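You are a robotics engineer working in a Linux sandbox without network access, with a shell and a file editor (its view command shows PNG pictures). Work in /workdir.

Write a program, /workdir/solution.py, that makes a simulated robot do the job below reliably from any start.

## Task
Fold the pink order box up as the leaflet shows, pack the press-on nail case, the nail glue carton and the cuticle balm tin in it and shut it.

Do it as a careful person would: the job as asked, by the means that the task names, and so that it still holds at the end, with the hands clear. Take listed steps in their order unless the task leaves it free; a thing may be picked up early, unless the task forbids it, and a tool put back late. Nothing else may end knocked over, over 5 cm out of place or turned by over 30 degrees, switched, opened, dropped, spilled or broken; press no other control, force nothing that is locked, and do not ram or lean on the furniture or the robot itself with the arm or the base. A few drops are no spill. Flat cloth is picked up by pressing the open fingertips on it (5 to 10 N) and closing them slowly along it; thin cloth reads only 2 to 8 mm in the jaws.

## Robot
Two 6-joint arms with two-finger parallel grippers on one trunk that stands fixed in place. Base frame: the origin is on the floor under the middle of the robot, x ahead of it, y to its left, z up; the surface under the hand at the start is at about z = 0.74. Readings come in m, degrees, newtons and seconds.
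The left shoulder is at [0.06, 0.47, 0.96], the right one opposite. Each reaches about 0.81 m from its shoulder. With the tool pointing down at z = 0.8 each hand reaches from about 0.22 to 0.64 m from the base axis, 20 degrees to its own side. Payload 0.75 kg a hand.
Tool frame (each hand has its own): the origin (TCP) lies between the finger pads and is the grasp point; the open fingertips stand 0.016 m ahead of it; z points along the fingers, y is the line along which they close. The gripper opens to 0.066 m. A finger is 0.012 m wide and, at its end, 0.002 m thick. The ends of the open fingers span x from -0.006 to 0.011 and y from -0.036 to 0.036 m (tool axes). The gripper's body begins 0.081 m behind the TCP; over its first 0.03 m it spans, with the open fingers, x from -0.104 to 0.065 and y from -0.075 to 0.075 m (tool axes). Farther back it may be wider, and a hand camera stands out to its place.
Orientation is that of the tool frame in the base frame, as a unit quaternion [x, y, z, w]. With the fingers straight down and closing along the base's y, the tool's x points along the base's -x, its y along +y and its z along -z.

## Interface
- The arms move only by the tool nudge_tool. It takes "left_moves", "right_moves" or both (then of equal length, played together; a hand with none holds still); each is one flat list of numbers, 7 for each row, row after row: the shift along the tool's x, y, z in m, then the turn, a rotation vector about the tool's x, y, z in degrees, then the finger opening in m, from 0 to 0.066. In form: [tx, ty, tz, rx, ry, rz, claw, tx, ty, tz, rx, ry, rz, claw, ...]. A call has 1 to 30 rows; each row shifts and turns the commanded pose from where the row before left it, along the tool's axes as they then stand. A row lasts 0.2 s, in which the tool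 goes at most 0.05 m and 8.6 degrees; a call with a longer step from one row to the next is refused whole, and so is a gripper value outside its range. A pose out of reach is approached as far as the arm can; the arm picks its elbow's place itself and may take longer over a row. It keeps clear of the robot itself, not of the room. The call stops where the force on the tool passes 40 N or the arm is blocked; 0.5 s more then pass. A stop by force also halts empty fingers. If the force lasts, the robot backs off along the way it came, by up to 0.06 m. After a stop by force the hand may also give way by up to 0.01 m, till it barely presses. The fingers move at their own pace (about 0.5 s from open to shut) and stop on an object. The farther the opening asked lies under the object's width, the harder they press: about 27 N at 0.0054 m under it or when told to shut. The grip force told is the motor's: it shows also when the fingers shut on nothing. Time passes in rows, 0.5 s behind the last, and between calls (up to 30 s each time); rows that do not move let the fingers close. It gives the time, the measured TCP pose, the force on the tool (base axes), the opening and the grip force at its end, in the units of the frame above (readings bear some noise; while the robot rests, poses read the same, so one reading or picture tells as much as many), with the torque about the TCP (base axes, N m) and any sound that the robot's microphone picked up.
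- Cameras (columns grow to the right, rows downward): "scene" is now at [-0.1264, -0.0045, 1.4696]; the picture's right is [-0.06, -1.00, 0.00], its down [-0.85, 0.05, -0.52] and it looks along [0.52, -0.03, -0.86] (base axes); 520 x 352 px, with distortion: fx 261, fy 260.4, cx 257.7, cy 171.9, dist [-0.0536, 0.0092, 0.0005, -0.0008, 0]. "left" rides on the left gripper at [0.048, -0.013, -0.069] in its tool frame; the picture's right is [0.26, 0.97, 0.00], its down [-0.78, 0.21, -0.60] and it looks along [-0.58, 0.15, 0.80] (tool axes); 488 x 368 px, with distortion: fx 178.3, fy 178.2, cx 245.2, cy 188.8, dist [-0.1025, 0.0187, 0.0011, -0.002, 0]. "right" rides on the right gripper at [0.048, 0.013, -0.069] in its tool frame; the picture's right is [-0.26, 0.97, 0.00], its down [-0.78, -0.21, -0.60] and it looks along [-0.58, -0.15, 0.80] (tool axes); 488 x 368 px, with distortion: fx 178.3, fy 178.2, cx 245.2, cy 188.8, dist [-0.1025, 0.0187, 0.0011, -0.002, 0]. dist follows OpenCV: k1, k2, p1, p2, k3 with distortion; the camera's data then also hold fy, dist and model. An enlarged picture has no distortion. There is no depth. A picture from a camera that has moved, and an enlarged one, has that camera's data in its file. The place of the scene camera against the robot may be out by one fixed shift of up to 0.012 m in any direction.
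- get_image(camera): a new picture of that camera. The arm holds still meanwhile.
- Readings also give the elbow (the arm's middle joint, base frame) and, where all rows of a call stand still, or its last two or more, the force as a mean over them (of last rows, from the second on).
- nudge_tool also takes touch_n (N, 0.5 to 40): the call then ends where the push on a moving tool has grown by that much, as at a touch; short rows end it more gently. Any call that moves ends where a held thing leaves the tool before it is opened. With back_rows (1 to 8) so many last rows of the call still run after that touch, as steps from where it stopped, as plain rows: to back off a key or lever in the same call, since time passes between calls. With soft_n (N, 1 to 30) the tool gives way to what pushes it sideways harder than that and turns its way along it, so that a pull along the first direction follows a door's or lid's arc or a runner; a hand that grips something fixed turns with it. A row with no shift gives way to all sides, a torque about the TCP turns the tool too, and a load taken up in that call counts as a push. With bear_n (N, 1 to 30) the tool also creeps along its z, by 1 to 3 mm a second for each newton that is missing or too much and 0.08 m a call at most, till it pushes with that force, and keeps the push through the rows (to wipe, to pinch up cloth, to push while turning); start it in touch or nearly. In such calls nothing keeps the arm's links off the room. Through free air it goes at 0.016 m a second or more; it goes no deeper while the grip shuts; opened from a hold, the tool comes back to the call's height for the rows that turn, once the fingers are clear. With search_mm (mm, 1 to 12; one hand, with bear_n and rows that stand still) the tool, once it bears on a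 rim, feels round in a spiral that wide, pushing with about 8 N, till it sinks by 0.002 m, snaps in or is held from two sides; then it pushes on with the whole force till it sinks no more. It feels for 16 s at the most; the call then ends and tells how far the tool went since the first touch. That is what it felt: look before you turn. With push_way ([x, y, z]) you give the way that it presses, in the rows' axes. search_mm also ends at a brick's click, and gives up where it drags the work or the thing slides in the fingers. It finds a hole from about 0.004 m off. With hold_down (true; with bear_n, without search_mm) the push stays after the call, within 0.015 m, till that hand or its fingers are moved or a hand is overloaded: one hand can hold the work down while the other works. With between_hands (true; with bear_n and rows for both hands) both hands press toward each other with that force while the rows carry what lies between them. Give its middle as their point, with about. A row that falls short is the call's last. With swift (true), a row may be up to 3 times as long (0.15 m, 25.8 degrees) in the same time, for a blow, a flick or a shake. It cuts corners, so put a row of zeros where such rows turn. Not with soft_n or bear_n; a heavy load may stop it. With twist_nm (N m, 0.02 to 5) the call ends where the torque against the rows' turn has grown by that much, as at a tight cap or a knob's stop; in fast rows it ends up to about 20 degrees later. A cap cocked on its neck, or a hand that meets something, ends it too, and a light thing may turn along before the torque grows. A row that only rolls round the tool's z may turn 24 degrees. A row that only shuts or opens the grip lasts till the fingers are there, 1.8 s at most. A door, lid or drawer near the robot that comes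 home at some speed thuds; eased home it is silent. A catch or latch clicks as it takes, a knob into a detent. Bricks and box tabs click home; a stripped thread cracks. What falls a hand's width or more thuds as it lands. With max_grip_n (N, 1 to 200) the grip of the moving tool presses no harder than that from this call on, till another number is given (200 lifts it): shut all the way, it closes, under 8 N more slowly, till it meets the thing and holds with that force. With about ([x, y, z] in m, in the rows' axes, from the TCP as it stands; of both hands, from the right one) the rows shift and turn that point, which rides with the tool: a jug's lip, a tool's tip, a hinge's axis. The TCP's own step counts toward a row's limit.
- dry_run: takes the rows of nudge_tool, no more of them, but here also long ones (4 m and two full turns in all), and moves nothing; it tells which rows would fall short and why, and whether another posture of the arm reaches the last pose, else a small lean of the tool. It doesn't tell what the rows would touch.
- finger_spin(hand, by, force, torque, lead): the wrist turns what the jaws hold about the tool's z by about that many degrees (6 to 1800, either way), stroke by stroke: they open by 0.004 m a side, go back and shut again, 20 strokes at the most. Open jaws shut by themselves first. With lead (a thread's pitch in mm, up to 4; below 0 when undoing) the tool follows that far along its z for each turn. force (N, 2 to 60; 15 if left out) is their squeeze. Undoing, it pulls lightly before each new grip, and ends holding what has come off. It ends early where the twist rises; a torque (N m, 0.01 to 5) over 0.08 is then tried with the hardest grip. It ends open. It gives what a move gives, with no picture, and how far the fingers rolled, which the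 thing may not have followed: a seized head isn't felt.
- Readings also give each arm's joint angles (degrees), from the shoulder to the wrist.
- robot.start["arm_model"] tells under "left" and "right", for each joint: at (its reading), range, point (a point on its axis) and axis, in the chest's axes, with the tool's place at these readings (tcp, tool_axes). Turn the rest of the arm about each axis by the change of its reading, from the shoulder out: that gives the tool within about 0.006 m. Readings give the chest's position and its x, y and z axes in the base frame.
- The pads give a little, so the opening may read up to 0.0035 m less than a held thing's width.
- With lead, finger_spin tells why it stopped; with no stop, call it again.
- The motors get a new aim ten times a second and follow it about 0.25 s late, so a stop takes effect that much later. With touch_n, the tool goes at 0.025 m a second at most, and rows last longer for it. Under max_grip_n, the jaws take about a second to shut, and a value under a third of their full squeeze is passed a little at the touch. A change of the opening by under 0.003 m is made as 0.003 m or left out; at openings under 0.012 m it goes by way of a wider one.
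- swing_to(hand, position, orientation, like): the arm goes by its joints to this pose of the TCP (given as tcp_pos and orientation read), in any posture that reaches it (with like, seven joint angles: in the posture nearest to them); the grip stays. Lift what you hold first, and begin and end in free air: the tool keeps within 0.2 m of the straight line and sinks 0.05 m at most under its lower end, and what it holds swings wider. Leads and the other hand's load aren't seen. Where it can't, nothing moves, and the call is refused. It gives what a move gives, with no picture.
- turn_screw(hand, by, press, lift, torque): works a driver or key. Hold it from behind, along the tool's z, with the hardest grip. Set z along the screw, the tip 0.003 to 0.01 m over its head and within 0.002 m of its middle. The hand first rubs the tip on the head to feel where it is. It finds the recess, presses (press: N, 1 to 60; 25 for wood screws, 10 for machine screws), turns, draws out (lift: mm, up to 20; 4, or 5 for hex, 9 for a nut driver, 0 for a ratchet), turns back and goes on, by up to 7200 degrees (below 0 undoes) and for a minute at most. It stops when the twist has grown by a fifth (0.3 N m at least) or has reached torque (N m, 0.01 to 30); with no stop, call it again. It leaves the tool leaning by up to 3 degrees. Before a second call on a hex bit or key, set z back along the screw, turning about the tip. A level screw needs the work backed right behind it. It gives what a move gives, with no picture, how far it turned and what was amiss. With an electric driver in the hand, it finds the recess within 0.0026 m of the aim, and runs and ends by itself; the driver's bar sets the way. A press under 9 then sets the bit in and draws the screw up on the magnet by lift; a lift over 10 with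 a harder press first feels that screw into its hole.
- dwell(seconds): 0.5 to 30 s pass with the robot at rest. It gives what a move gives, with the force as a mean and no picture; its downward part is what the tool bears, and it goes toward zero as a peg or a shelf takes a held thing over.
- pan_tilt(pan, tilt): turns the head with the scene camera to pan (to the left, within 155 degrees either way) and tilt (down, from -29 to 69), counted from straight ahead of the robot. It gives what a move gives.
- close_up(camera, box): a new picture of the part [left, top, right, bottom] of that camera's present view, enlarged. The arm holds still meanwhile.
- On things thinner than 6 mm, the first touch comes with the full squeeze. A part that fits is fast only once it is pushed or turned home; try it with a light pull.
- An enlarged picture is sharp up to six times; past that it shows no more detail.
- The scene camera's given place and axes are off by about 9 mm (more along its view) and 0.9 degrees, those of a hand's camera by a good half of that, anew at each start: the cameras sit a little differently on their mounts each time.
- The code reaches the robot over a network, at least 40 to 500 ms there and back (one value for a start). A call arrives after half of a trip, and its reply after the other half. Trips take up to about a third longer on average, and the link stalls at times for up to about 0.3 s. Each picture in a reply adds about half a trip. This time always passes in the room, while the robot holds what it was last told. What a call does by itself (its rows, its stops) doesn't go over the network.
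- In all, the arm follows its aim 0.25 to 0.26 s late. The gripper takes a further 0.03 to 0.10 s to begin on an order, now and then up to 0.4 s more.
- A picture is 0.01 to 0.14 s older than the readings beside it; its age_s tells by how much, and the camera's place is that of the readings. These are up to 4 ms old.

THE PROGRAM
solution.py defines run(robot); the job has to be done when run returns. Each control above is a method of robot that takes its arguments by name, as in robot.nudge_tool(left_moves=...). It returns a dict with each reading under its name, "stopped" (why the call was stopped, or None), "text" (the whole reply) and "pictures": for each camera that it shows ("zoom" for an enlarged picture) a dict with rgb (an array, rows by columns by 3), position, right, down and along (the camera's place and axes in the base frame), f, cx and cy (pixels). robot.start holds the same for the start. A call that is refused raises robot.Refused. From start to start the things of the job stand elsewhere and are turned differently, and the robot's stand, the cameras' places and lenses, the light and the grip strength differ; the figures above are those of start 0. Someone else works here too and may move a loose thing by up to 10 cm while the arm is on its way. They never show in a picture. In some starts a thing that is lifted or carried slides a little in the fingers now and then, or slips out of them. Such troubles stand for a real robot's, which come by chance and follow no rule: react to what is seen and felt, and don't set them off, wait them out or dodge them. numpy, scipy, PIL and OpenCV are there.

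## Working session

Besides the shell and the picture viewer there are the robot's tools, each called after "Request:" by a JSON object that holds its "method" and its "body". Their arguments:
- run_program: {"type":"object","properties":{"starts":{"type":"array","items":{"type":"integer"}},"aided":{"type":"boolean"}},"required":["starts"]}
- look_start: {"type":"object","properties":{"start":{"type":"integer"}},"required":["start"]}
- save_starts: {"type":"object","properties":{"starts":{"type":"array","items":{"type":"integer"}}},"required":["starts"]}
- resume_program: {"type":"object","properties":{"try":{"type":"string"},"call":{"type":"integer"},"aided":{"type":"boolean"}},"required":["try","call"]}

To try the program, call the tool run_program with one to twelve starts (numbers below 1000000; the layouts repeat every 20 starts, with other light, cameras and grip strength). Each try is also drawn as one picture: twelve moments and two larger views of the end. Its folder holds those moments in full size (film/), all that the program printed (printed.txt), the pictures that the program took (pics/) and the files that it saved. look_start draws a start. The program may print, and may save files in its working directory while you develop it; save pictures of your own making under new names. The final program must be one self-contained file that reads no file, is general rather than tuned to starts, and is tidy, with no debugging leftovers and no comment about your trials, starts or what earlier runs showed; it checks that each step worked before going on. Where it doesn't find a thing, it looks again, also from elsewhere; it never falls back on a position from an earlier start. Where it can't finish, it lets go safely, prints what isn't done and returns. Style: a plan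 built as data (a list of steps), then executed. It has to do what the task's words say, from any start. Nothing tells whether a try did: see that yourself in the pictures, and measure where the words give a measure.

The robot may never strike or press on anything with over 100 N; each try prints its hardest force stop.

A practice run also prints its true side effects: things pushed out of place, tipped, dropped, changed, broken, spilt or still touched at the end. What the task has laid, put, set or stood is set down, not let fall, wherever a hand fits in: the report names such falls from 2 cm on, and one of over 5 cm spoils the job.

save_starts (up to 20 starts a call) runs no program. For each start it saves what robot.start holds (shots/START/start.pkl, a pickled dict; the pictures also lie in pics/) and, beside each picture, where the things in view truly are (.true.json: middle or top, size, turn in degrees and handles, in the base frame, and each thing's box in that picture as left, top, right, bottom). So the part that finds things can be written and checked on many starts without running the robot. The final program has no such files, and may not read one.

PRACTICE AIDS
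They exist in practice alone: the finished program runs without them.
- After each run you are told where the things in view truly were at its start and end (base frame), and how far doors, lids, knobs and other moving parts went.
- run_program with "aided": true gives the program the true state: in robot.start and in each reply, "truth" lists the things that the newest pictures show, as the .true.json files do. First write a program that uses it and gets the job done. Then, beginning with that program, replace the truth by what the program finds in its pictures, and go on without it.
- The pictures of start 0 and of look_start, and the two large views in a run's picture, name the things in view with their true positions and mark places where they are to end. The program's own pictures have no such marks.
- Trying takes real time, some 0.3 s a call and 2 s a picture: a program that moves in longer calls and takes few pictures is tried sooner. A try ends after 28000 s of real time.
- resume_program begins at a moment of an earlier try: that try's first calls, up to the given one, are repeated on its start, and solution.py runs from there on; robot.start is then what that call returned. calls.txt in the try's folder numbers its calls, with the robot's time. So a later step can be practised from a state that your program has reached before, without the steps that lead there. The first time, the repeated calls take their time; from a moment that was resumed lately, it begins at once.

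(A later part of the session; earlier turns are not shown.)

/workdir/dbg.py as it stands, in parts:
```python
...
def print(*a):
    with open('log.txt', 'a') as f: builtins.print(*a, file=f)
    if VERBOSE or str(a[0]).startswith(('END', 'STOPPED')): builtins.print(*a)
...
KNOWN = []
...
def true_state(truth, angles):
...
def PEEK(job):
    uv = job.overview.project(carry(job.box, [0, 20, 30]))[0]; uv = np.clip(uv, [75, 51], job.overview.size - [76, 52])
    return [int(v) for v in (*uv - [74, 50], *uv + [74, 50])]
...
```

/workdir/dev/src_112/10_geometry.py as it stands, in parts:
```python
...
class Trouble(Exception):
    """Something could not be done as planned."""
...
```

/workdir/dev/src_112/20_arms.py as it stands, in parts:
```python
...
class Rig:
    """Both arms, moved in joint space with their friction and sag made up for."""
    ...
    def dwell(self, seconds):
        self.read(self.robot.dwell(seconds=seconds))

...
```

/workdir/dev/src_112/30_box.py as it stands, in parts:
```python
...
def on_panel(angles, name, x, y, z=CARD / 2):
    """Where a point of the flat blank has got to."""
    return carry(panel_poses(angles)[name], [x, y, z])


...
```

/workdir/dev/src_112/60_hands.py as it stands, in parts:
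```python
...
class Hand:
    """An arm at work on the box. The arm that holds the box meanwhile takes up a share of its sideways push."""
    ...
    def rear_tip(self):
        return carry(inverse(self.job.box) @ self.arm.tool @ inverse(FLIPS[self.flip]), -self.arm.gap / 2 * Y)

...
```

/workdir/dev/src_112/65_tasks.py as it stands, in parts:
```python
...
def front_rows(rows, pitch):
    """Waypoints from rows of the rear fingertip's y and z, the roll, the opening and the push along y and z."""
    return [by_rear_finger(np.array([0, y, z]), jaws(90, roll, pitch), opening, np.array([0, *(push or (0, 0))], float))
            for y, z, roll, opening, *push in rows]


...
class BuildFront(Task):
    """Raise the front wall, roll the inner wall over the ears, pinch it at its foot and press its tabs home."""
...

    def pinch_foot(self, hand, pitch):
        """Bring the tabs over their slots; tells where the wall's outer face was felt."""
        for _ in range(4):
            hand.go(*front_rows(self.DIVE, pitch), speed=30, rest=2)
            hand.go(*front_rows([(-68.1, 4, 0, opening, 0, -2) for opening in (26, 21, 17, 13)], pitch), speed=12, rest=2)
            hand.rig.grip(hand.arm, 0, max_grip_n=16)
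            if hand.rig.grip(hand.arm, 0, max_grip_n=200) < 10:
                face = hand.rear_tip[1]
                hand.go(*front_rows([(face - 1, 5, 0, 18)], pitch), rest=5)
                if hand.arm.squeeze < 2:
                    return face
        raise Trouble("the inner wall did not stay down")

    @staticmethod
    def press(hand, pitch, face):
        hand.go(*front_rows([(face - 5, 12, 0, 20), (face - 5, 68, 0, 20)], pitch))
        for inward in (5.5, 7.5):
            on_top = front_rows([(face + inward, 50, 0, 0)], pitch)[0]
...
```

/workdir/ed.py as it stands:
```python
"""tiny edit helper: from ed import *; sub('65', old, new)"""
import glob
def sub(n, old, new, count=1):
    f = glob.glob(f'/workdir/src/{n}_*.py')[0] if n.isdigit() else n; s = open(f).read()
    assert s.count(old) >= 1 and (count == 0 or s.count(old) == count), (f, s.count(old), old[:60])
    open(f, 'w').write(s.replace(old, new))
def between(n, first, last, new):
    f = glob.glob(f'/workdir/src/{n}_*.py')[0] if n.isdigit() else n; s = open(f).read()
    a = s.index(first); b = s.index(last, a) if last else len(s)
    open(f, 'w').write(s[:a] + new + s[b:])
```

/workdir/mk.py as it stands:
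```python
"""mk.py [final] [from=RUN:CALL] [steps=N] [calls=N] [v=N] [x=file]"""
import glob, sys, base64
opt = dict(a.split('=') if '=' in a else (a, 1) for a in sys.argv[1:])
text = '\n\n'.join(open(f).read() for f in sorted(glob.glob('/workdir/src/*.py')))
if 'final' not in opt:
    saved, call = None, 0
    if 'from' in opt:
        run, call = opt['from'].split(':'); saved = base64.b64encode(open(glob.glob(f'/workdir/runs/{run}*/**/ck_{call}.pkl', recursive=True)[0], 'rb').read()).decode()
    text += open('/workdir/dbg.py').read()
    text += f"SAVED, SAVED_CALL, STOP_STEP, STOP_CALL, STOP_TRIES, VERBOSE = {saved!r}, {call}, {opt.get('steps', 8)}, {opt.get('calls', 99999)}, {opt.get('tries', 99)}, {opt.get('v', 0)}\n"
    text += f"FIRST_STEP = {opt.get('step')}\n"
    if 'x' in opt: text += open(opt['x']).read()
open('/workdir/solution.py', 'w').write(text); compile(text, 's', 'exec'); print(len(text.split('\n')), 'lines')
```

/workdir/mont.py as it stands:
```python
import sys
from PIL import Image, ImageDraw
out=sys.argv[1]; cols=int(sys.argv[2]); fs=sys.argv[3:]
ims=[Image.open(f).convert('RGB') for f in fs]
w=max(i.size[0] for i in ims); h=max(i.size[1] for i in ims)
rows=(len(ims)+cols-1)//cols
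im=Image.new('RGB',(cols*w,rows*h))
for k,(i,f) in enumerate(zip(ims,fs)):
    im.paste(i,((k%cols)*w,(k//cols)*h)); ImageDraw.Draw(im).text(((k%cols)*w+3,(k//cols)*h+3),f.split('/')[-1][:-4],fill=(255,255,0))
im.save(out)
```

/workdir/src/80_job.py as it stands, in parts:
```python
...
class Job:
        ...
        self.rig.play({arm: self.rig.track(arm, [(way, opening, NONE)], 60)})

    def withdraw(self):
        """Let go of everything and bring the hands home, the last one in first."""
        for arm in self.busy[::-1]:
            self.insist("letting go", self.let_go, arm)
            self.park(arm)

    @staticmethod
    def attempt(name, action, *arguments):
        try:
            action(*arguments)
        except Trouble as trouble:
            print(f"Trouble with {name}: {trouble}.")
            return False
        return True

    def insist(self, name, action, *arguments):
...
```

```bash
cd /workdir && for s in 70 71 72; do ls runs/112_start$s/pics | grep png | grep -E '^(5[5-9]|6[0-9]|70)[0-9]_' | tr '\n' ' '; echo; done; sed -n 583,622p runs/112_start71/calls.txt | awk '{printf "%s:%s:%s ", $1,$2,substr($4,1,5)}'; echo; sed -n 596,650p runs/112_start72/calls.txt | awk '{printf "%s:%s:%s ", $1,$2,substr($4,1,5)}'; echo
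```

```text
564_zoom.png 567_zoom.png 576_zoom.png 592_zoom.png 594_zoom.png 601_zoom.png 646_zoom.png 648_zoom.png 657_zoom.png 691_zoom.png 694_zoom.png 703_zoom.png 
552_zoom.png 554_zoom.png 565_zoom.png 607_zoom.png 608_scene.png 610_zoom.png 622_zoom.png 625_zoom.png 633_zoom.png 672_zoom.png 675_zoom.png 681_zoom.png 
560_zoom.png 563_zoom.png 569_zoom.png 615_zoom.png 616_scene.png 619_zoom.png 637_zoom.png 639_zoom.png 647_zoom.png 704_zoom.png 707_zoom.png 
583:1308.7:nudge 584:1308.8:close 585:1311.6:nudge 586:1313.9:nudge 587:1315.1:nudge 588:1318.4:nudge 589:1319.7:swing 590:1320.6:swing 591:1321.9:nudge 592:1323.5:nudge 593:1326.3:nudge 594:1327.1:swing 595:1327.9:swing 596:1330.0:nudge 597:1331.6:nudge 598:1333.4:nudge 599:1335.2:nudge 600:1336.7:nudge 601:1337.5:nudge 602:1338.5:nudge 603:1339.5:nudge 604:1341.1:nudge 605:1342.9:nudge 606:1344.7:nudge 607:1347.0:nudge 608:1348.4:nudge 609:1349.2:nudge 610:1350.8:nudge 611:1352.6:nudge 612:1354.5:nudge 613:1356.9:nudge 614:1358.2:nudge 615:1364.8:nudge 616:1367.0:nudge 617:1367.9:swing 618:1370.3:nudge 619:1377.0:nudge 620:1379.4:nudge 621:1380.2:swing 622:1380.3:close 
596:1362.7:close 597:1365.7:nudge 598:1366.8:nudge 599:1369.2:nudge 600:1370.5:nudge 601:1374.3:nudge 602:1375.4:swing 603:1377.3:nudge 604:1380.2:nudge 605:1382.4:nudge 606:1384.1:nudge 607:1386.0:nudge 608:1387.9:nudge 609:1390.2:nudge 610:1392.1:nudge 611:1393.8:nudge 612:1395.7:nudge 613:1397.7:nudge 614:1400.0:nudge 615:1401.9:nudge 616:1403.6:nudge 617:1405.5:nudge 618:1407.4:nudge 619:1409.7:nudge 620:1411.6:nudge 621:1413.4:nudge 622:1415.3:nudge 623:1417.2:nudge 624:1418.7:nudge 625:1419.6:nudge 626:1420.7:nudge 627:1422.0:nudge 628:1423.2:nudge 629:1424.9:nudge 630:1426.8:nudge 631:1428.7:nudge 632:1431.0:nudge 633:1432.5:nudge 634:1433.4:nudge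 635:1434.5:nudge 636:1435.6:nudge 637:1436.7:nudge 638:1437.8:nudge 639:1439.6:nudge 640:1441.5:nudge 641:1443.4:nudge 642:1445.7:nudge 643:1446.7:nudge 644:1453.5:nudge 645:1455.8:nudge 646:1456.8:swing 647:1459.3:nudge 648:1465.2:nudge 649:1466.2:swing 650:1466.4:close 
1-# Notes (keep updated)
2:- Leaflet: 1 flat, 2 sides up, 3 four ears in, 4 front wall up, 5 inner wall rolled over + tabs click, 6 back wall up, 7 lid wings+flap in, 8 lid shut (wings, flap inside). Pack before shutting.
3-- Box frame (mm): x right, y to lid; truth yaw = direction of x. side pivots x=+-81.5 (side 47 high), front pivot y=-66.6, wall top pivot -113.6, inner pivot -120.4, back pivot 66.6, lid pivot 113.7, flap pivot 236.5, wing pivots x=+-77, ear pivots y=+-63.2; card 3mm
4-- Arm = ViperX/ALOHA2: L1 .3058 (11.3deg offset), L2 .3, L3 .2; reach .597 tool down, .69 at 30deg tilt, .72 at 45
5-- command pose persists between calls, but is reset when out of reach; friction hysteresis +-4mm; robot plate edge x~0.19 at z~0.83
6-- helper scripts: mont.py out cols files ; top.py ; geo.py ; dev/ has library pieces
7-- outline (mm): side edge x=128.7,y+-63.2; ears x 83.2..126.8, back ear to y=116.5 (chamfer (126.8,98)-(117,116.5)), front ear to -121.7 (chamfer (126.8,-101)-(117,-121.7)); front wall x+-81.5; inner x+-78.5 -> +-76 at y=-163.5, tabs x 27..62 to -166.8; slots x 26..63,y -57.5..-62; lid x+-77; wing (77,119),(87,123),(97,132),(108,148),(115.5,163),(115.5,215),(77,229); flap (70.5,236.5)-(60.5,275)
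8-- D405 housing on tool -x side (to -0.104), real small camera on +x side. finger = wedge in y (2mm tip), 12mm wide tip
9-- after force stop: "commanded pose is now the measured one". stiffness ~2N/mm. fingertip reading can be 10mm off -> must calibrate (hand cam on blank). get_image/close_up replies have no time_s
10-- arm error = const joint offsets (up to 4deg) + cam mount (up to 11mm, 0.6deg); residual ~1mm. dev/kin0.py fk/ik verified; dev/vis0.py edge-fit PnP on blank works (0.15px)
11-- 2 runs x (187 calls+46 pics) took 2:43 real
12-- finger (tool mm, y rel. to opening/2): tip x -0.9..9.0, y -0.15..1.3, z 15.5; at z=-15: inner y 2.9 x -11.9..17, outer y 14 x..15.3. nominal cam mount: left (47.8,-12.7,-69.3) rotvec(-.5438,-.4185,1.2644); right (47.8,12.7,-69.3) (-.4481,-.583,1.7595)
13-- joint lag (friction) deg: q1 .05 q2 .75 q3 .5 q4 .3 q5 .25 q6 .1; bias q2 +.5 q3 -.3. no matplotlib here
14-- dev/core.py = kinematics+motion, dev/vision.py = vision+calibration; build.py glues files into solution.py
--
```

```bash
cd /workdir && A=runs/112_start70/pics; B=runs/112_start71/pics; C=runs/112_start72/pics; python3 mont.py v/m.png 3 $A/576_zoom.png $A/592_zoom.png $A/646_zoom.png $B/633_zoom.png $B/672_zoom.png $B/681_zoom.png $C/647_zoom.png $C/704_zoom.png $C/707_zoom.png
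```

```text
(no output)
```

View /workdir/v/m.png

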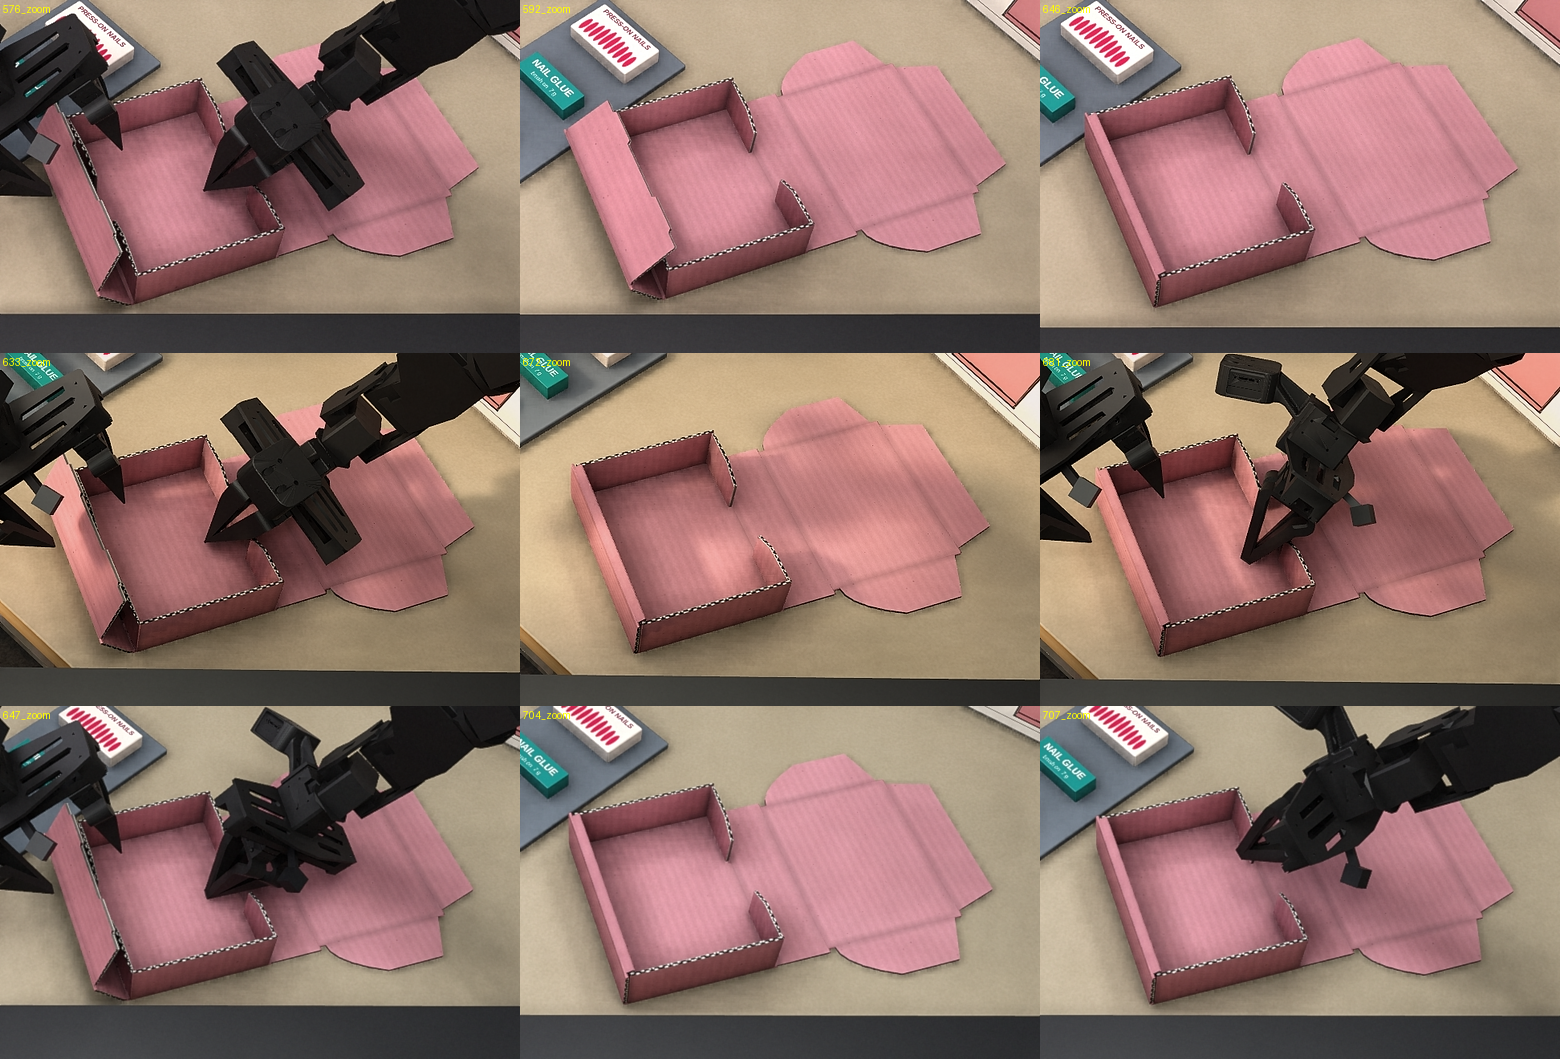

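```bash
cd /workdir && cat > x10.py <<'E'
def EXTRA(job):
    job.robot.close_up(camera='scene', box=PEEK(job))
    builtins.print({k[15:]: t['now'] for k, t in job.robot.truth.items() if 'now' in t})
    builtins.print([t for k, t in job.robot.truth.items() if 'inner' in k])
    raise Trouble('x')
E
python3 mk.py from=112_start71:622 steps=3 tries=1 x=x10.py
```

```text
2452 lines
```

Request:
{"method": "resume_program", "body": {"try": "112_start71", "call": 622, "aided": true}}

```text
start 71: the program ran to its end; ended at 1381 s after 1 calls; force stops 0; side effects: none; picture: runs/114_start71/film.png
truly, at the start (base frame, m): pink order box middle [0.386, -0.123, 0.741], turned -130.0 degrees; press-on nail case middle [0.59, -0.03, 0.756], turned -141.0 degrees; pink order box inside top [0.387, -0.124, 0.743], turned -130.0 degrees; nail glue carton middle [0.54, 0.032, 0.756], turned -141.0 degrees; cuticle balm tin middle [0.492, 0.09, 0.756], turned -141.0 degrees; pink order box left front ear middle [0.383, 0.017, 0.741], turned to -0.0 degrees (shut 90.0, open 0.0); pink order box right back ear middle [0.386, -0.261, 0.741], turned to 0.0 degrees (shut 90.0, open 0.0); pink order box right side middle [0.318, -0.203, 0.741], turned to -0.0 degrees (shut 90.0, open 0.0); pink order box back wall middle [0.454, -0.181, 0.741], turned to -0.0 degrees (shut 90.0, open 0.0); pink order box inner wall middle [0.276, -0.03, 0.741], turned to 0.0 degrees (shut 90.0, open 0.0); pink order box wall top middle [0.296, -0.047, 0.741], turned to -0.0 degrees (shut 90.0, open 0.0); pink order box right lid wing middle [0.46, -0.31, 0.741], turned to 0.0 degrees (shut 90.0, open 0.0); pink order box front wall middle [0.317, -0.064, 0.741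], turned to -0.0 degrees (shut 90.0, open 0.0); pink order box lid middle [0.519, -0.236, 0.741], turned to -0.0 degrees (shut 90.0, open 0.0); pink order box left side middle [0.454, -0.042, 0.741], turned to -0.0 degrees (shut 90.0, open 0.0); pink order box right front ear middle [0.247, -0.143, 0.741], turned to -0.0 degrees (shut 90.0, open 0.0)
truly, at the end (base frame, m): pink order box middle [0.339, -0.093, 0.741], turned -162.0 degrees; press-on nail case middle [0.59, -0.03, 0.756], turned -141.0 degrees; pink order box inside top [0.339, -0.095, 0.743], turned -162.0 degrees; nail glue carton middle [0.54, 0.032, 0.756], turned -141.0 degrees; cuticle balm tin middle [0.492, 0.09, 0.756], turned -141.0 degrees; pink order box right lid wing middle [0.305, -0.292, 0.742], turned to 0.0 degrees (shut 90.0, open 0.0); pink order box lid flap middle [0.419, -0.336, 0.742], turned to 0.0 degrees (shut 90.0, open 0.0); pink order box lid middle [0.394, -0.26, 0.742], turned to -0.0 degrees (shut 90.0, open 0.0); pink order box right back ear middle [0.307, -0.17, 0.764], turned to 90.5 degrees (shut 90.0, open 0.0); pink order box back wall middle [0.367, -0.179, 0.742], turned to 0.0 degrees (shut 90.0, open 0.0); pink order box left lid wing middle [0.485, -0.233, 0.742], turned to 0.0 degrees (shut 90.0, open 0.0); pink order box right side middle [0.262, -0.119, 0.765], turned to 91.2 degrees (shut 90.0, open 0.0); pink order box left back ear middle [0.411, -0.136, 0.765], turned to 89.6 degrees (shut 90.0, open 0.0); order box leaflet middle [0.662, -0.423, 0.873], turned -148.0 degrees; pink order box wall top middle [0.319, -0.033, 0.79], turned to 70.1 degrees (shut 90.0, open 0.0); pink order box left side middle [0.416, -0.068, 0.765], turned to 90.6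 degrees (shut 90.0, open 0.0)
truly, parts that move: pink order box left front ear turns from 90 (shut) to 0 (open) degrees: -0 at the start, -0 to 93.7 on the way, 89.6 at the end; pink order box right back ear turns from 90 (shut) to 0 (open) degrees: 0 at the start, 0 to 90.5 on the way, 90.5 at the end; pink order box right side turns from 90 (shut) to 0 (open) degrees: -0 at the start, -0 to 91.6 on the way, 91.2 at the end; pink order box back wall turns from 90 (shut) to 0 (open) degrees: -0 at the start, -0 to 0.2 on the way, 0 at the end; pink order box inner wall turns from 90 (shut) to 0 (open) degrees: 0 at the start, 0 to 109.3 on the way, 107 at the end; pink order box wall top turns from 90 (shut) to 0 (open) degrees: -0 at the start, -0 to 98.2 on the way, 70.1 at the end; pink order box right lid wing turns from 90 (shut) to 0 (open) degrees: 0 at the start, 0 to 0 on the way, 0 at the end; pink order box front wall turns from 90 (shut) to 0 (open) degrees: -0 at the start, -0 to 90.6 on the way, 89.6 at the end
{'right lid wing': 0.0, 'lid flap': 0.0, 'lid': -0.0, 'right back ear': 90.5, 'back wall': 0.0, 'left lid wing': 0.0, 'right side': 91.2, 'left back ear': 89.6, 'wall top': 70.1, 'right front ear': 89.6}
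[]
STOPPED x step 2 call 623
```

```bash
cd /workdir && cat > x11.py <<'E'
LAST = {}
def tab(hand, tag=''):
    job, arm = hand.job, hand.arm
    job.robot.truth = {}
    job.robot.get_image(camera=arm.name)
    place, a = true_state(job.robot.truth, LAST or job.angles); LAST.update(a)
    p = on_panel(a, 'inner', 0, -166.8)
    print(f'  {tag} {job.robot.n} fti {a["front"]:.1f} {a["top"]:.1f} {a["inner"]:.1f} tab {p[1]:.1f} {p[2]:.1f} ears {a["left front ear"]:.0f} {a["right front ear"]:.0f}',
          'gap %.1f G %.0f F %.0f' % (arm.gap, arm.squeeze, arm.load), 'tip', hand.rear_tip[1:], '' if 'inner' in KNOWN else '?')
def _watch(name):
    old = getattr(BuildFront, name)
    def f(self, hand, *a):
        go, grip = Hand.go, Rig.grip
        def g(h, *w, **k): go(h, *w, **k); tab(hand, 'go')
        def gr(r, *a, **k): v = grip(r, *a, **k); tab(hand, 'grip'); return v
        Hand.go, Rig.grip = g, gr
        try: return old(self, hand, *a) if name == 'pinch_foot' else old(hand, *a)
        finally: Hand.go, Rig.grip = go, grip
    setattr(BuildFront, name, f)
_watch('pinch_foot')
_press = BuildFront.press
def _p(self, hand, *a): _press(hand, *a); tab(hand, 'pressed')
BuildFront.press = _p
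E
python3 mk.py from=112_start72:564 steps=3 tries=1 x=x11.py
```

```text
2470 lines
```

Request:
{"method": "resume_program", "body": {"try": "112_start72", "call": 564, "aided": true}}

```text
start 72: the program ran to its end; ended at 1434 s after 83 calls; force stops 0; side effects: none; picture: runs/115_start72/film.png
truly, at the start (base frame, m): pink order box middle [0.305, -0.146, 0.741], turned -146.0 degrees; press-on nail case middle [0.525, -0.031, 0.756], turned -139.0 degrees; pink order box inside top [0.306, -0.148, 0.743], turned -146.0 degrees; nail glue carton middle [0.472, 0.03, 0.756], turned -139.0 degrees; cuticle balm tin middle [0.423, 0.086, 0.756], turned -139.0 degrees; pink order box left front ear middle [0.339, -0.011, 0.741], turned to -0.0 degrees (shut 90.0, open 0.0); order board middle [0.472, 0.03, 0.744], turned -139.0 degrees; pink order box back wall middle [0.356, -0.221, 0.741], turned to -0.0 degrees (shut 90.0, open 0.0); pink order box inner wall middle [0.224, -0.028, 0.741], turned to 0.0 degrees (shut 90.0, open 0.0); pink order box right side middle [0.218, -0.206, 0.741], turned to -0.0 degrees (shut 90.0, open 0.0); pink order box wall top middle [0.239, -0.05, 0.741], turned to -0.0 degrees (shut 90.0, open 0.0); pink order box right back ear middle [0.269, -0.28, 0.741], turned to 0.0 degrees (shut 90.0, open 0.0); pink order box front wall middle [0.254, -0.072, 0.741], turned to -0.0 degrees (shut 90.0, open 0.0); pink order box left side middle [0.392, -0.087, 0.741], turned to -0.0 degrees (shut 90.0, open 0.0); pink order box left back ear middle [0.442, -0.161, 0.741], turned to 0.0 degrees (shut 90.0, open 0.0); pink order box right front ear middle [0.166, -0.13, 0.741], turned to -0.0 degrees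 (shut 90.0, open 0.0)
truly, at the end (base frame, m): pink order box middle [0.331, -0.089, 0.741], turned -165.0 degrees; press-on nail case middle [0.525, -0.031, 0.756], turned -139.0 degrees; pink order box inside top [0.332, -0.091, 0.743], turned -165.0 degrees; nail glue carton middle [0.472, 0.03, 0.756], turned -139.0 degrees; cuticle balm tin middle [0.423, 0.086, 0.756], turned -139.0 degrees; pink order box right lid wing middle [0.288, -0.286, 0.742], turned to 0.4 degrees (shut 90.0, open 0.0); pink order box lid flap middle [0.4, -0.336, 0.742], turned to 0.0 degrees (shut 90.0, open 0.0); pink order box lid middle [0.378, -0.258, 0.742], turned to -0.0 degrees (shut 90.0, open 0.0); pink order box right back ear middle [0.296, -0.165, 0.764], turned to 89.8 degrees (shut 90.0, open 0.0); pink order box back wall middle [0.355, -0.176, 0.742], turned to 0.0 degrees (shut 90.0, open 0.0); pink order box left lid wing middle [0.47, -0.236, 0.742], turned to 0.0 degrees (shut 90.0, open 0.0); pink order box left back ear middle [0.401, -0.135, 0.765], turned to 90.7 degrees (shut 90.0, open 0.0); pink order box right side middle [0.253, -0.111, 0.765], turned to 91.1 degrees (shut 90.0, open 0.0); order box leaflet middle [0.643, -0.444, 0.873], turned -129.0 degrees; pink order box left side middle [0.41, -0.068, 0.765], turned to 90.6 degrees (shut 90.0, open 0.0); pink order box wall top middle [0.314, -0.028, 0.79], turned to 70.0 degrees (shut 90.0, open 0.0)
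truly, parts that move: pink order box left front ear turns from 90 (shut) to 0 (open) degrees: -0 at the start, -53.2 to 157.4 on the way, 89.6 at the end; pink order box back wall turns from 90 (shut) to 0 (open) degrees: -0 at the start, -0.6 to 0.5 on the way, 0 at the end; pink order box inner wall turns from 90 (shut) to 0 (open) degrees: 0 at the start, 0 to 109.7 on the way, 107.3 at the end; pink order box right side turns from 90 (shut) to 0 (open) degrees: -0 at the start, -0 to 154.1 on the way, 91.1 at the end; pink order box wall top turns from 90 (shut) to 0 (open) degrees: -0 at the start, -0.2 to 99.2 on the way, 70 at the end; pink order box right back ear turns from 90 (shut) to 0 (open) degrees: 0 at the start, -57.4 to 157.1 on the way, 89.8 at the end; pink order box front wall turns from 90 (shut) to 0 (open) degrees: -0 at the start, -1.5 to 91.4 on the way, 89.7 at the end; pink order box left side turns from 90 (shut) to 0 (open) degrees: -0 at the start, -0 to 153 on the way, 90.6 at the end
STOPPED debug stop step 2 call 646
```

```bash
cd /workdir && cat > sl.sh <<'E'
#!/bin/bash
sed -E 's/; the commanded.*//; s/ +/ /g; s/stopped in row ([0-9]+) \((left|right) hand\): the held thing left the tool/left-tool \1/' $(ls -d runs/* | tail -1)/log.txt | cut -c1-${1:-150}
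E
chmod +x sl.sh; ./sl.sh
```

```text
@564 t0 move R [ 369. -139. -143.] > [ 321. -91. -163.] > [ 321. -91. -163.] cpu 4
 D [-2.3 2.6 0.2]
@564 t1332 inner wall: L(-8,)1 m7 hold [ 0. 34. 3.] lean 39 cpu 6
 # 595 ['left-tool 12
 go 598 fti 90.4 97.2 53.1 tab -36.8 7.1 ears 91 91 gap 30.7 G 7 F 13 tip [-64.3 11.1] 
 go 600 fti 88.8 76.6 92.6 tab -51.4 4.8 ears 90 90 gap 16.3 G 18 F 13 tip [-64.7 10.7] 
 grip 602 fti 88.9 75.3 94.8 tab -52.1 4.8 ears 90 90 gap 15.5 G 16 F 12 tip [-64.7 10.7] 
 grip 604 fti 90.0 70.5 109.7 tab -60.4 4.4 ears 90 90 gap 8.1 G 30 F 9 tip [-64.3 10.7] 
 go 606 fti 89.8 69.7 108.4 tab -58.7 4.5 ears 90 90 gap 19.2 G 3 F 18 tip [-64.7 14.1] 
 go 608 fti 89.8 69.7 108.3 tab -58.6 4.5 ears 90 90 gap 31.8 G 2 F 18 tip [-64.9 7.9] 
 go 610 fti 89.8 69.7 108.2 tab -58.5 4.5 ears 90 90 gap 12.6 G 0 F 18 tip [-66.7 5. ] 
 grip 612 fti 89.9 70.9 109.2 tab -60.3 4.3 ears 90 90 gap 8.1 G 23 F 16 tip [-64.9 5.4] 
 grip 614 fti 89.9 71.0 109.2 tab -60.3 4.3 ears 90 90 gap 8.1 G 23 F 13 tip [-65.2 5.6] 
 go 616 fti 89.8 69.7 108.4 tab -58.7 4.5 ears 90 90 gap 18.9 G 2 F 17 tip [-65.7 13.4] 
 go 618 fti 89.8 69.7 108.3 tab -58.6 4.5 ears 90 90 gap 31.1 G 0 F 12 tip [-65.8 8. ] 
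 go 620 fti 89.7 69.7 108.2 tab -58.5 4.5 ears 90 90 gap 12.6 G 0 F 16 tip [-66.5 4.9] 
 grip 622 fti 90.0 70.8 109.3 tab -60.3 4.3 ears 90 90 gap 8.1 G 22 F 13 tip [-65.2 5.1] 
 grip 624 fti 90.0 70.8 109.3 tab -60.3 4.3 ears 90 90 gap 8.1 G 23 F 12 tip [-65.2 5.1] 
 go 626 fti 89.8 69.7 108.4 tab -58.7 4.5 ears 90 90 gap 19.2 G 3 F 18 tip [-65.6 12.3] 
 go 628 fti 89.8 69.7 108.4 tab -58.7 4.5 ears 90 90 gap 31.4 G 0 F 13 tip [-65.6 6.9] 
 go 630 fti 89.8 69.7 108.3 tab -58.6 4.5 ears 90 90 gap 12.9 G 0 F 16 tip [-67.2 5.1] 
 grip 632 fti 90.0 70.5 109.7 tab -60.4 4.4 ears 90 90 gap 8.1 G 24 F 4 tip [-65.4 5.6] 
 grip 634 fti 90.0 70.4 109.7 tab -60.3 4.4 ears 90 90 gap 8.1 G 23 F 4 tip [-65.4 5.9] 
 go 636 fti 89.8 69.7 108.2 tab -58.5 4.5 ears 90 90 gap 19.2 G 3 F 18 tip [-66. 12.8] 
Trouble with the inner wall: the inner wall did not stay down.
 see 646 [0.88] mv 7 front 79 top 87/70 inner 14
STOPPED debug stop step 2 call 646
```

```bash
cd /workdir && cat > e.py <<'E'
from ed import *
sub('65','''                face = hand.rear_tip[1]
''','''                face = hand.rear_tip[1]
                for force in (12, 8, 6, 4, 3):
                    hand.rig.grip(hand.arm, 0, max_grip_n=force)
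                    hand.rig.dwell(2)
                hand.rig.grip(hand.arm, 18, max_grip_n=200)
''')
E
python3 e.py; python3 mk.py from=112_start72:564 steps=3 tries=1 x=x11.py
```

```text
2474 lines
```

Request:
{"method": "resume_program", "body": {"try": "112_start72", "call": 564, "aided": true}}

```text
start 72: the program ran to its end; ended at 1466 s after 101 calls; force stops 1, the hardest at 40 N; side effects: none; picture: runs/116_start72/film.png
truly, at the start (base frame, m): pink order box middle [0.305, -0.146, 0.741], turned -146.0 degrees; press-on nail case middle [0.525, -0.031, 0.756], turned -139.0 degrees; pink order box inside top [0.306, -0.148, 0.743], turned -146.0 degrees; nail glue carton middle [0.472, 0.03, 0.756], turned -139.0 degrees; cuticle balm tin middle [0.423, 0.086, 0.756], turned -139.0 degrees; pink order box left front ear middle [0.339, -0.011, 0.741], turned to -0.0 degrees (shut 90.0, open 0.0); order board middle [0.472, 0.03, 0.744], turned -139.0 degrees; pink order box back wall middle [0.356, -0.221, 0.741], turned to -0.0 degrees (shut 90.0, open 0.0); pink order box inner wall middle [0.224, -0.028, 0.741], turned to 0.0 degrees (shut 90.0, open 0.0); pink order box right side middle [0.218, -0.206, 0.741], turned to -0.0 degrees (shut 90.0, open 0.0); pink order box wall top middle [0.239, -0.05, 0.741], turned to -0.0 degrees (shut 90.0, open 0.0); pink order box right back ear middle [0.269, -0.28, 0.741], turned to 0.0 degrees (shut 90.0, open 0.0); pink order box front wall middle [0.254, -0.072, 0.741], turned to -0.0 degrees (shut 90.0, open 0.0); pink order box left side middle [0.392, -0.087, 0.741], turned to -0.0 degrees (shut 90.0, open 0.0); pink order box left back ear middle [0.442, -0.161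, 0.741], turned to 0.0 degrees (shut 90.0, open 0.0); pink order box right front ear middle [0.166, -0.13, 0.741], turned to -0.0 degrees (shut 90.0, open 0.0)
truly, at the end (base frame, m): pink order box middle [0.33, -0.09, 0.742], turned -165.0 degrees; press-on nail case middle [0.525, -0.031, 0.756], turned -139.0 degrees; pink order box inside top [0.33, -0.091, 0.743], turned -165.0 degrees; nail glue carton middle [0.472, 0.03, 0.756], turned -139.0 degrees; cuticle balm tin middle [0.423, 0.086, 0.756], turned -139.0 degrees; pink order box right lid wing middle [0.286, -0.287, 0.742], turned to 0.4 degrees (shut 90.0, open 0.0); pink order box lid flap middle [0.397, -0.336, 0.741], turned to 0.0 degrees (shut 90.0, open 0.0); pink order box lid middle [0.376, -0.259, 0.742], turned to -0.0 degrees (shut 90.0, open 0.0); pink order box right back ear middle [0.294, -0.165, 0.764], turned to 89.8 degrees (shut 90.0, open 0.0); pink order box back wall middle [0.354, -0.177, 0.742], turned to 0.0 degrees (shut 90.0, open 0.0); pink order box left lid wing middle [0.468, -0.237, 0.742], turned to 0.0 degrees (shut 90.0, open 0.0); pink order box left back ear middle [0.399, -0.136, 0.765], turned to 90.7 degrees (shut 90.0, open 0.0); pink order box right side middle [0.252, -0.111, 0.765], turned to 91.3 degrees (shut 90.0, open 0.0); order box leaflet middle [0.643, -0.444, 0.873], turned -129.0 degrees; pink order box left side middle [0.408, -0.068, 0.765], turned to 90.5 degrees (shut 90.0, open 0.0); pink order box wall top middle [0.313, -0.029, 0.789], turned to 81.0 degrees (shut 90.0, open 0.0)
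truly, parts that move: pink order box left front ear turns from 90 (shut) to 0 (open) degrees: -0 at the start, -0 to 94.1 on the way, 89.6 at the end; pink order box back wall turns from 90 (shut) to 0 (open) degrees: -0 at the start, -0.1 to 0.4 on the way, 0 at the end; pink order box inner wall turns from 90 (shut) to 0 (open) degrees: 0 at the start, 0 to 109.5 on the way, 98 at the end; pink order box right side turns from 90 (shut) to 0 (open) degrees: -0 at the start, -0 to 91.6 on the way, 91.3 at the end; pink order box wall top turns from 90 (shut) to 0 (open) degrees: -0 at the start, -0 to 98.5 on the way, 81 at the end; pink order box right back ear turns from 90 (shut) to 0 (open) degrees: 0 at the start, 0 to 89.8 on the way, 89.8 at the end; pink order box front wall turns from 90 (shut) to 0 (open) degrees: -0 at the start, -0 to 90.6 on the way, 89.5 at the end; pink order box left side turns from 90 (shut) to 0 (open) degrees: -0 at the start, -0 to 91.5 on the way, 90.5 at the end
STOPPED debug stop step 2 call 664
```

```bash
cd /workdir && ./sl.sh
```

```text
@564 t0 move R [ 369. -139. -143.] > [ 321. -91. -163.] > [ 321. -91. -163.] cpu 4
 D [-2.3 2.6 0.3]
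@564 t1334 inner wall: L(-8,)1 m7 hold [ 0. 34. 3.] lean 39 cpu 6
 # 602 ['left-tool 12
 go 605 fti 90.6 97.8 49.3 tab -34.6 8.3 ears 92 92 gap 31.8 G 7 F 18 tip [-65.7 13.6] 
 go 607 fti 88.6 83.4 81.7 tab -48.0 4.9 ears 90 90 gap 18.9 G 27 F 13 tip [-65.8 12.1] 
 grip 609 fti 88.6 81.2 85.1 tab -49.0 4.9 ears 90 90 gap 18.1 G 15 F 6 tip [-66. 12.7] 
 grip 611 fti 90.0 70.7 109.5 tab -60.3 4.3 ears 90 90 gap 8.1 G 33 F 4 tip [-65.3 12.8] 
 grip 613 fti 90.0 70.7 109.4 tab -60.3 4.3 ears 90 90 gap 8.5 G 14 F 7 tip [-65.3 12.8] 
 grip 616 fti 89.8 73.5 106.7 tab -60.3 4.1 ears 90 90 gap 8.9 G 8 F 7 tip [-65.3 12.4] 
 grip 619 fti 89.8 73.6 106.6 tab -60.2 4.0 ears 90 90 gap 8.9 G 8 F 4 tip [-65.3 12.5] 
 grip 622 fti 89.8 74.0 106.2 tab -60.2 4.0 ears 90 90 gap 9.2 G 4 F 12 tip [-65.6 12.5] 
 grip 625 fti 89.8 74.5 105.7 tab -60.2 3.9 ears 90 90 gap 9.2 G 4 F 10 tip [-65.6 12.6] 
 grip 628 fti 89.6 77.4 101.5 tab -59.1 3.6 ears 90 90 gap 18.1 G 0 F 1 tip [-68.8 12.5] 
 go 630 fti 90.5 78.0 100.9 tab -59.0 3.5 ears 90 90 gap 19.2 G 4 F 21 tip [-65. 15.1] 
 go 632 fti 89.6 78.4 100.6 tab -59.1 3.5 ears 90 90 gap 31.4 G 4 F 8 tip [-65.5 8.5] 
 go 634 fti 89.5 79.3 99.7 tab -59.1 3.4 ears 90 90 gap 13.3 G 0 F 18 tip [-66.7 5.5] 
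 # 635 ['heard: click, click']
 grip 636 fti 89.6 80.6 99.9 tab -60.3 3.3 ears 90 90 gap 8.5 G 16 F 8 tip [-65.2 5.4] 
 grip 638 fti 89.6 80.6 99.9 tab -60.3 3.3 ears 90 90 gap 8.5 G 17 F 8 tip [-65.3 5.5] 
 grip 640 fti 89.6 80.6 99.9 tab -60.3 3.3 ears 90 90 gap 8.5 G 17 F 6 tip [-65.4 5.5] 
 grip 643 fti 89.6 80.6 99.9 tab -60.3 3.3 ears 90 90 gap 8.5 G 17 F 4 tip [-65.5 5.7] 
 grip 646 fti 89.6 80.6 99.9 tab -60.3 3.3 ears 90 90 gap 8.5 G 16 F 3 tip [-65.5 5.9] 
 grip 649 fti 89.6 80.6 99.9 tab -60.3 3.3 ears 90 90 gap 8.5 G 17 F 3 tip [-65.6 6.4] 
 grip 652 fti 89.6 80.6 99.9 tab -60.3 3.3 ears 90 90 gap 8.5 G 17 F 2 tip [-65.6 6.5] 
 # 654 ['stopped in row 1 (right hand): the force on the tool passed its limit at 40 N (the readings are from after the stop)
Trouble with the inner wall: a move was stopped: stopped in row 1 (right hand): the force on the tool passed its limit at 40 N (the readings are from 
 see 664 [0.8] mv 6 front 79 top 88/81 inner 12
STOPPED debug stop step 2 call 664
```

```bash
cd /workdir && cat > e.py <<'E'
from ed import *
between('65','    def pinch_foot','    @staticmethod\n    def press(','''    def pinch_foot(self, hand, pitch):
        """Bring the tabs over their slots, and ease the grip so that they sink in; tells where the wall's outer face was felt."""
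        for _ in range(4):
            hand.go(*front_rows(self.DIVE, pitch), speed=30, rest=2)
            hand.go(*front_rows([(-68.1, 4, 0, opening, 0, -2) for opening in (26, 21, 17, 13)], pitch), speed=12, rest=2)
            hand.rig.grip(hand.arm, 0, max_grip_n=16)
            if hand.rig.grip(hand.arm, 0, max_grip_n=200) < 10:
                face = hand.rear_tip[1]
                for force in (8, 4, 3):
                    hand.rig.grip(hand.arm, 0, max_grip_n=force)
                    hand.rig.dwell(3)
                hand.rig.grip(hand.arm, 20, max_grip_n=200)
                if hand.arm.squeeze < 2 or hand.rig.clicks:
                    return face
        raise Trouble("the inner wall did not stay down")

''')
sub('x11.py',"""'gap %.1f G %.0f F %.0f' % (arm.gap, arm.squeeze, arm.load)""","""'gap %.1f G %.0f F %.0f H' % (arm.gap, arm.squeeze, arm.load), np.array(job.robot.reply[hand.holder.name + '_force'])""")
E
python3 e.py; python3 mk.py from=112_start72:564 steps=3 tries=1 x=x11.py; sed -n 648,656p runs/116_start72/calls.txt
```

```text
2473 lines
648 1433.3 s nudge_tool
649 1433.5 s get_image
650 1436.3 s dwell
651 1438.0 s nudge_tool
652 1438.2 s get_image
653 1441.0 s dwell
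654 1441.8 s nudge_tool
655 1443.8 s nudge_tool
656 1445.7 s nudge_tool
```

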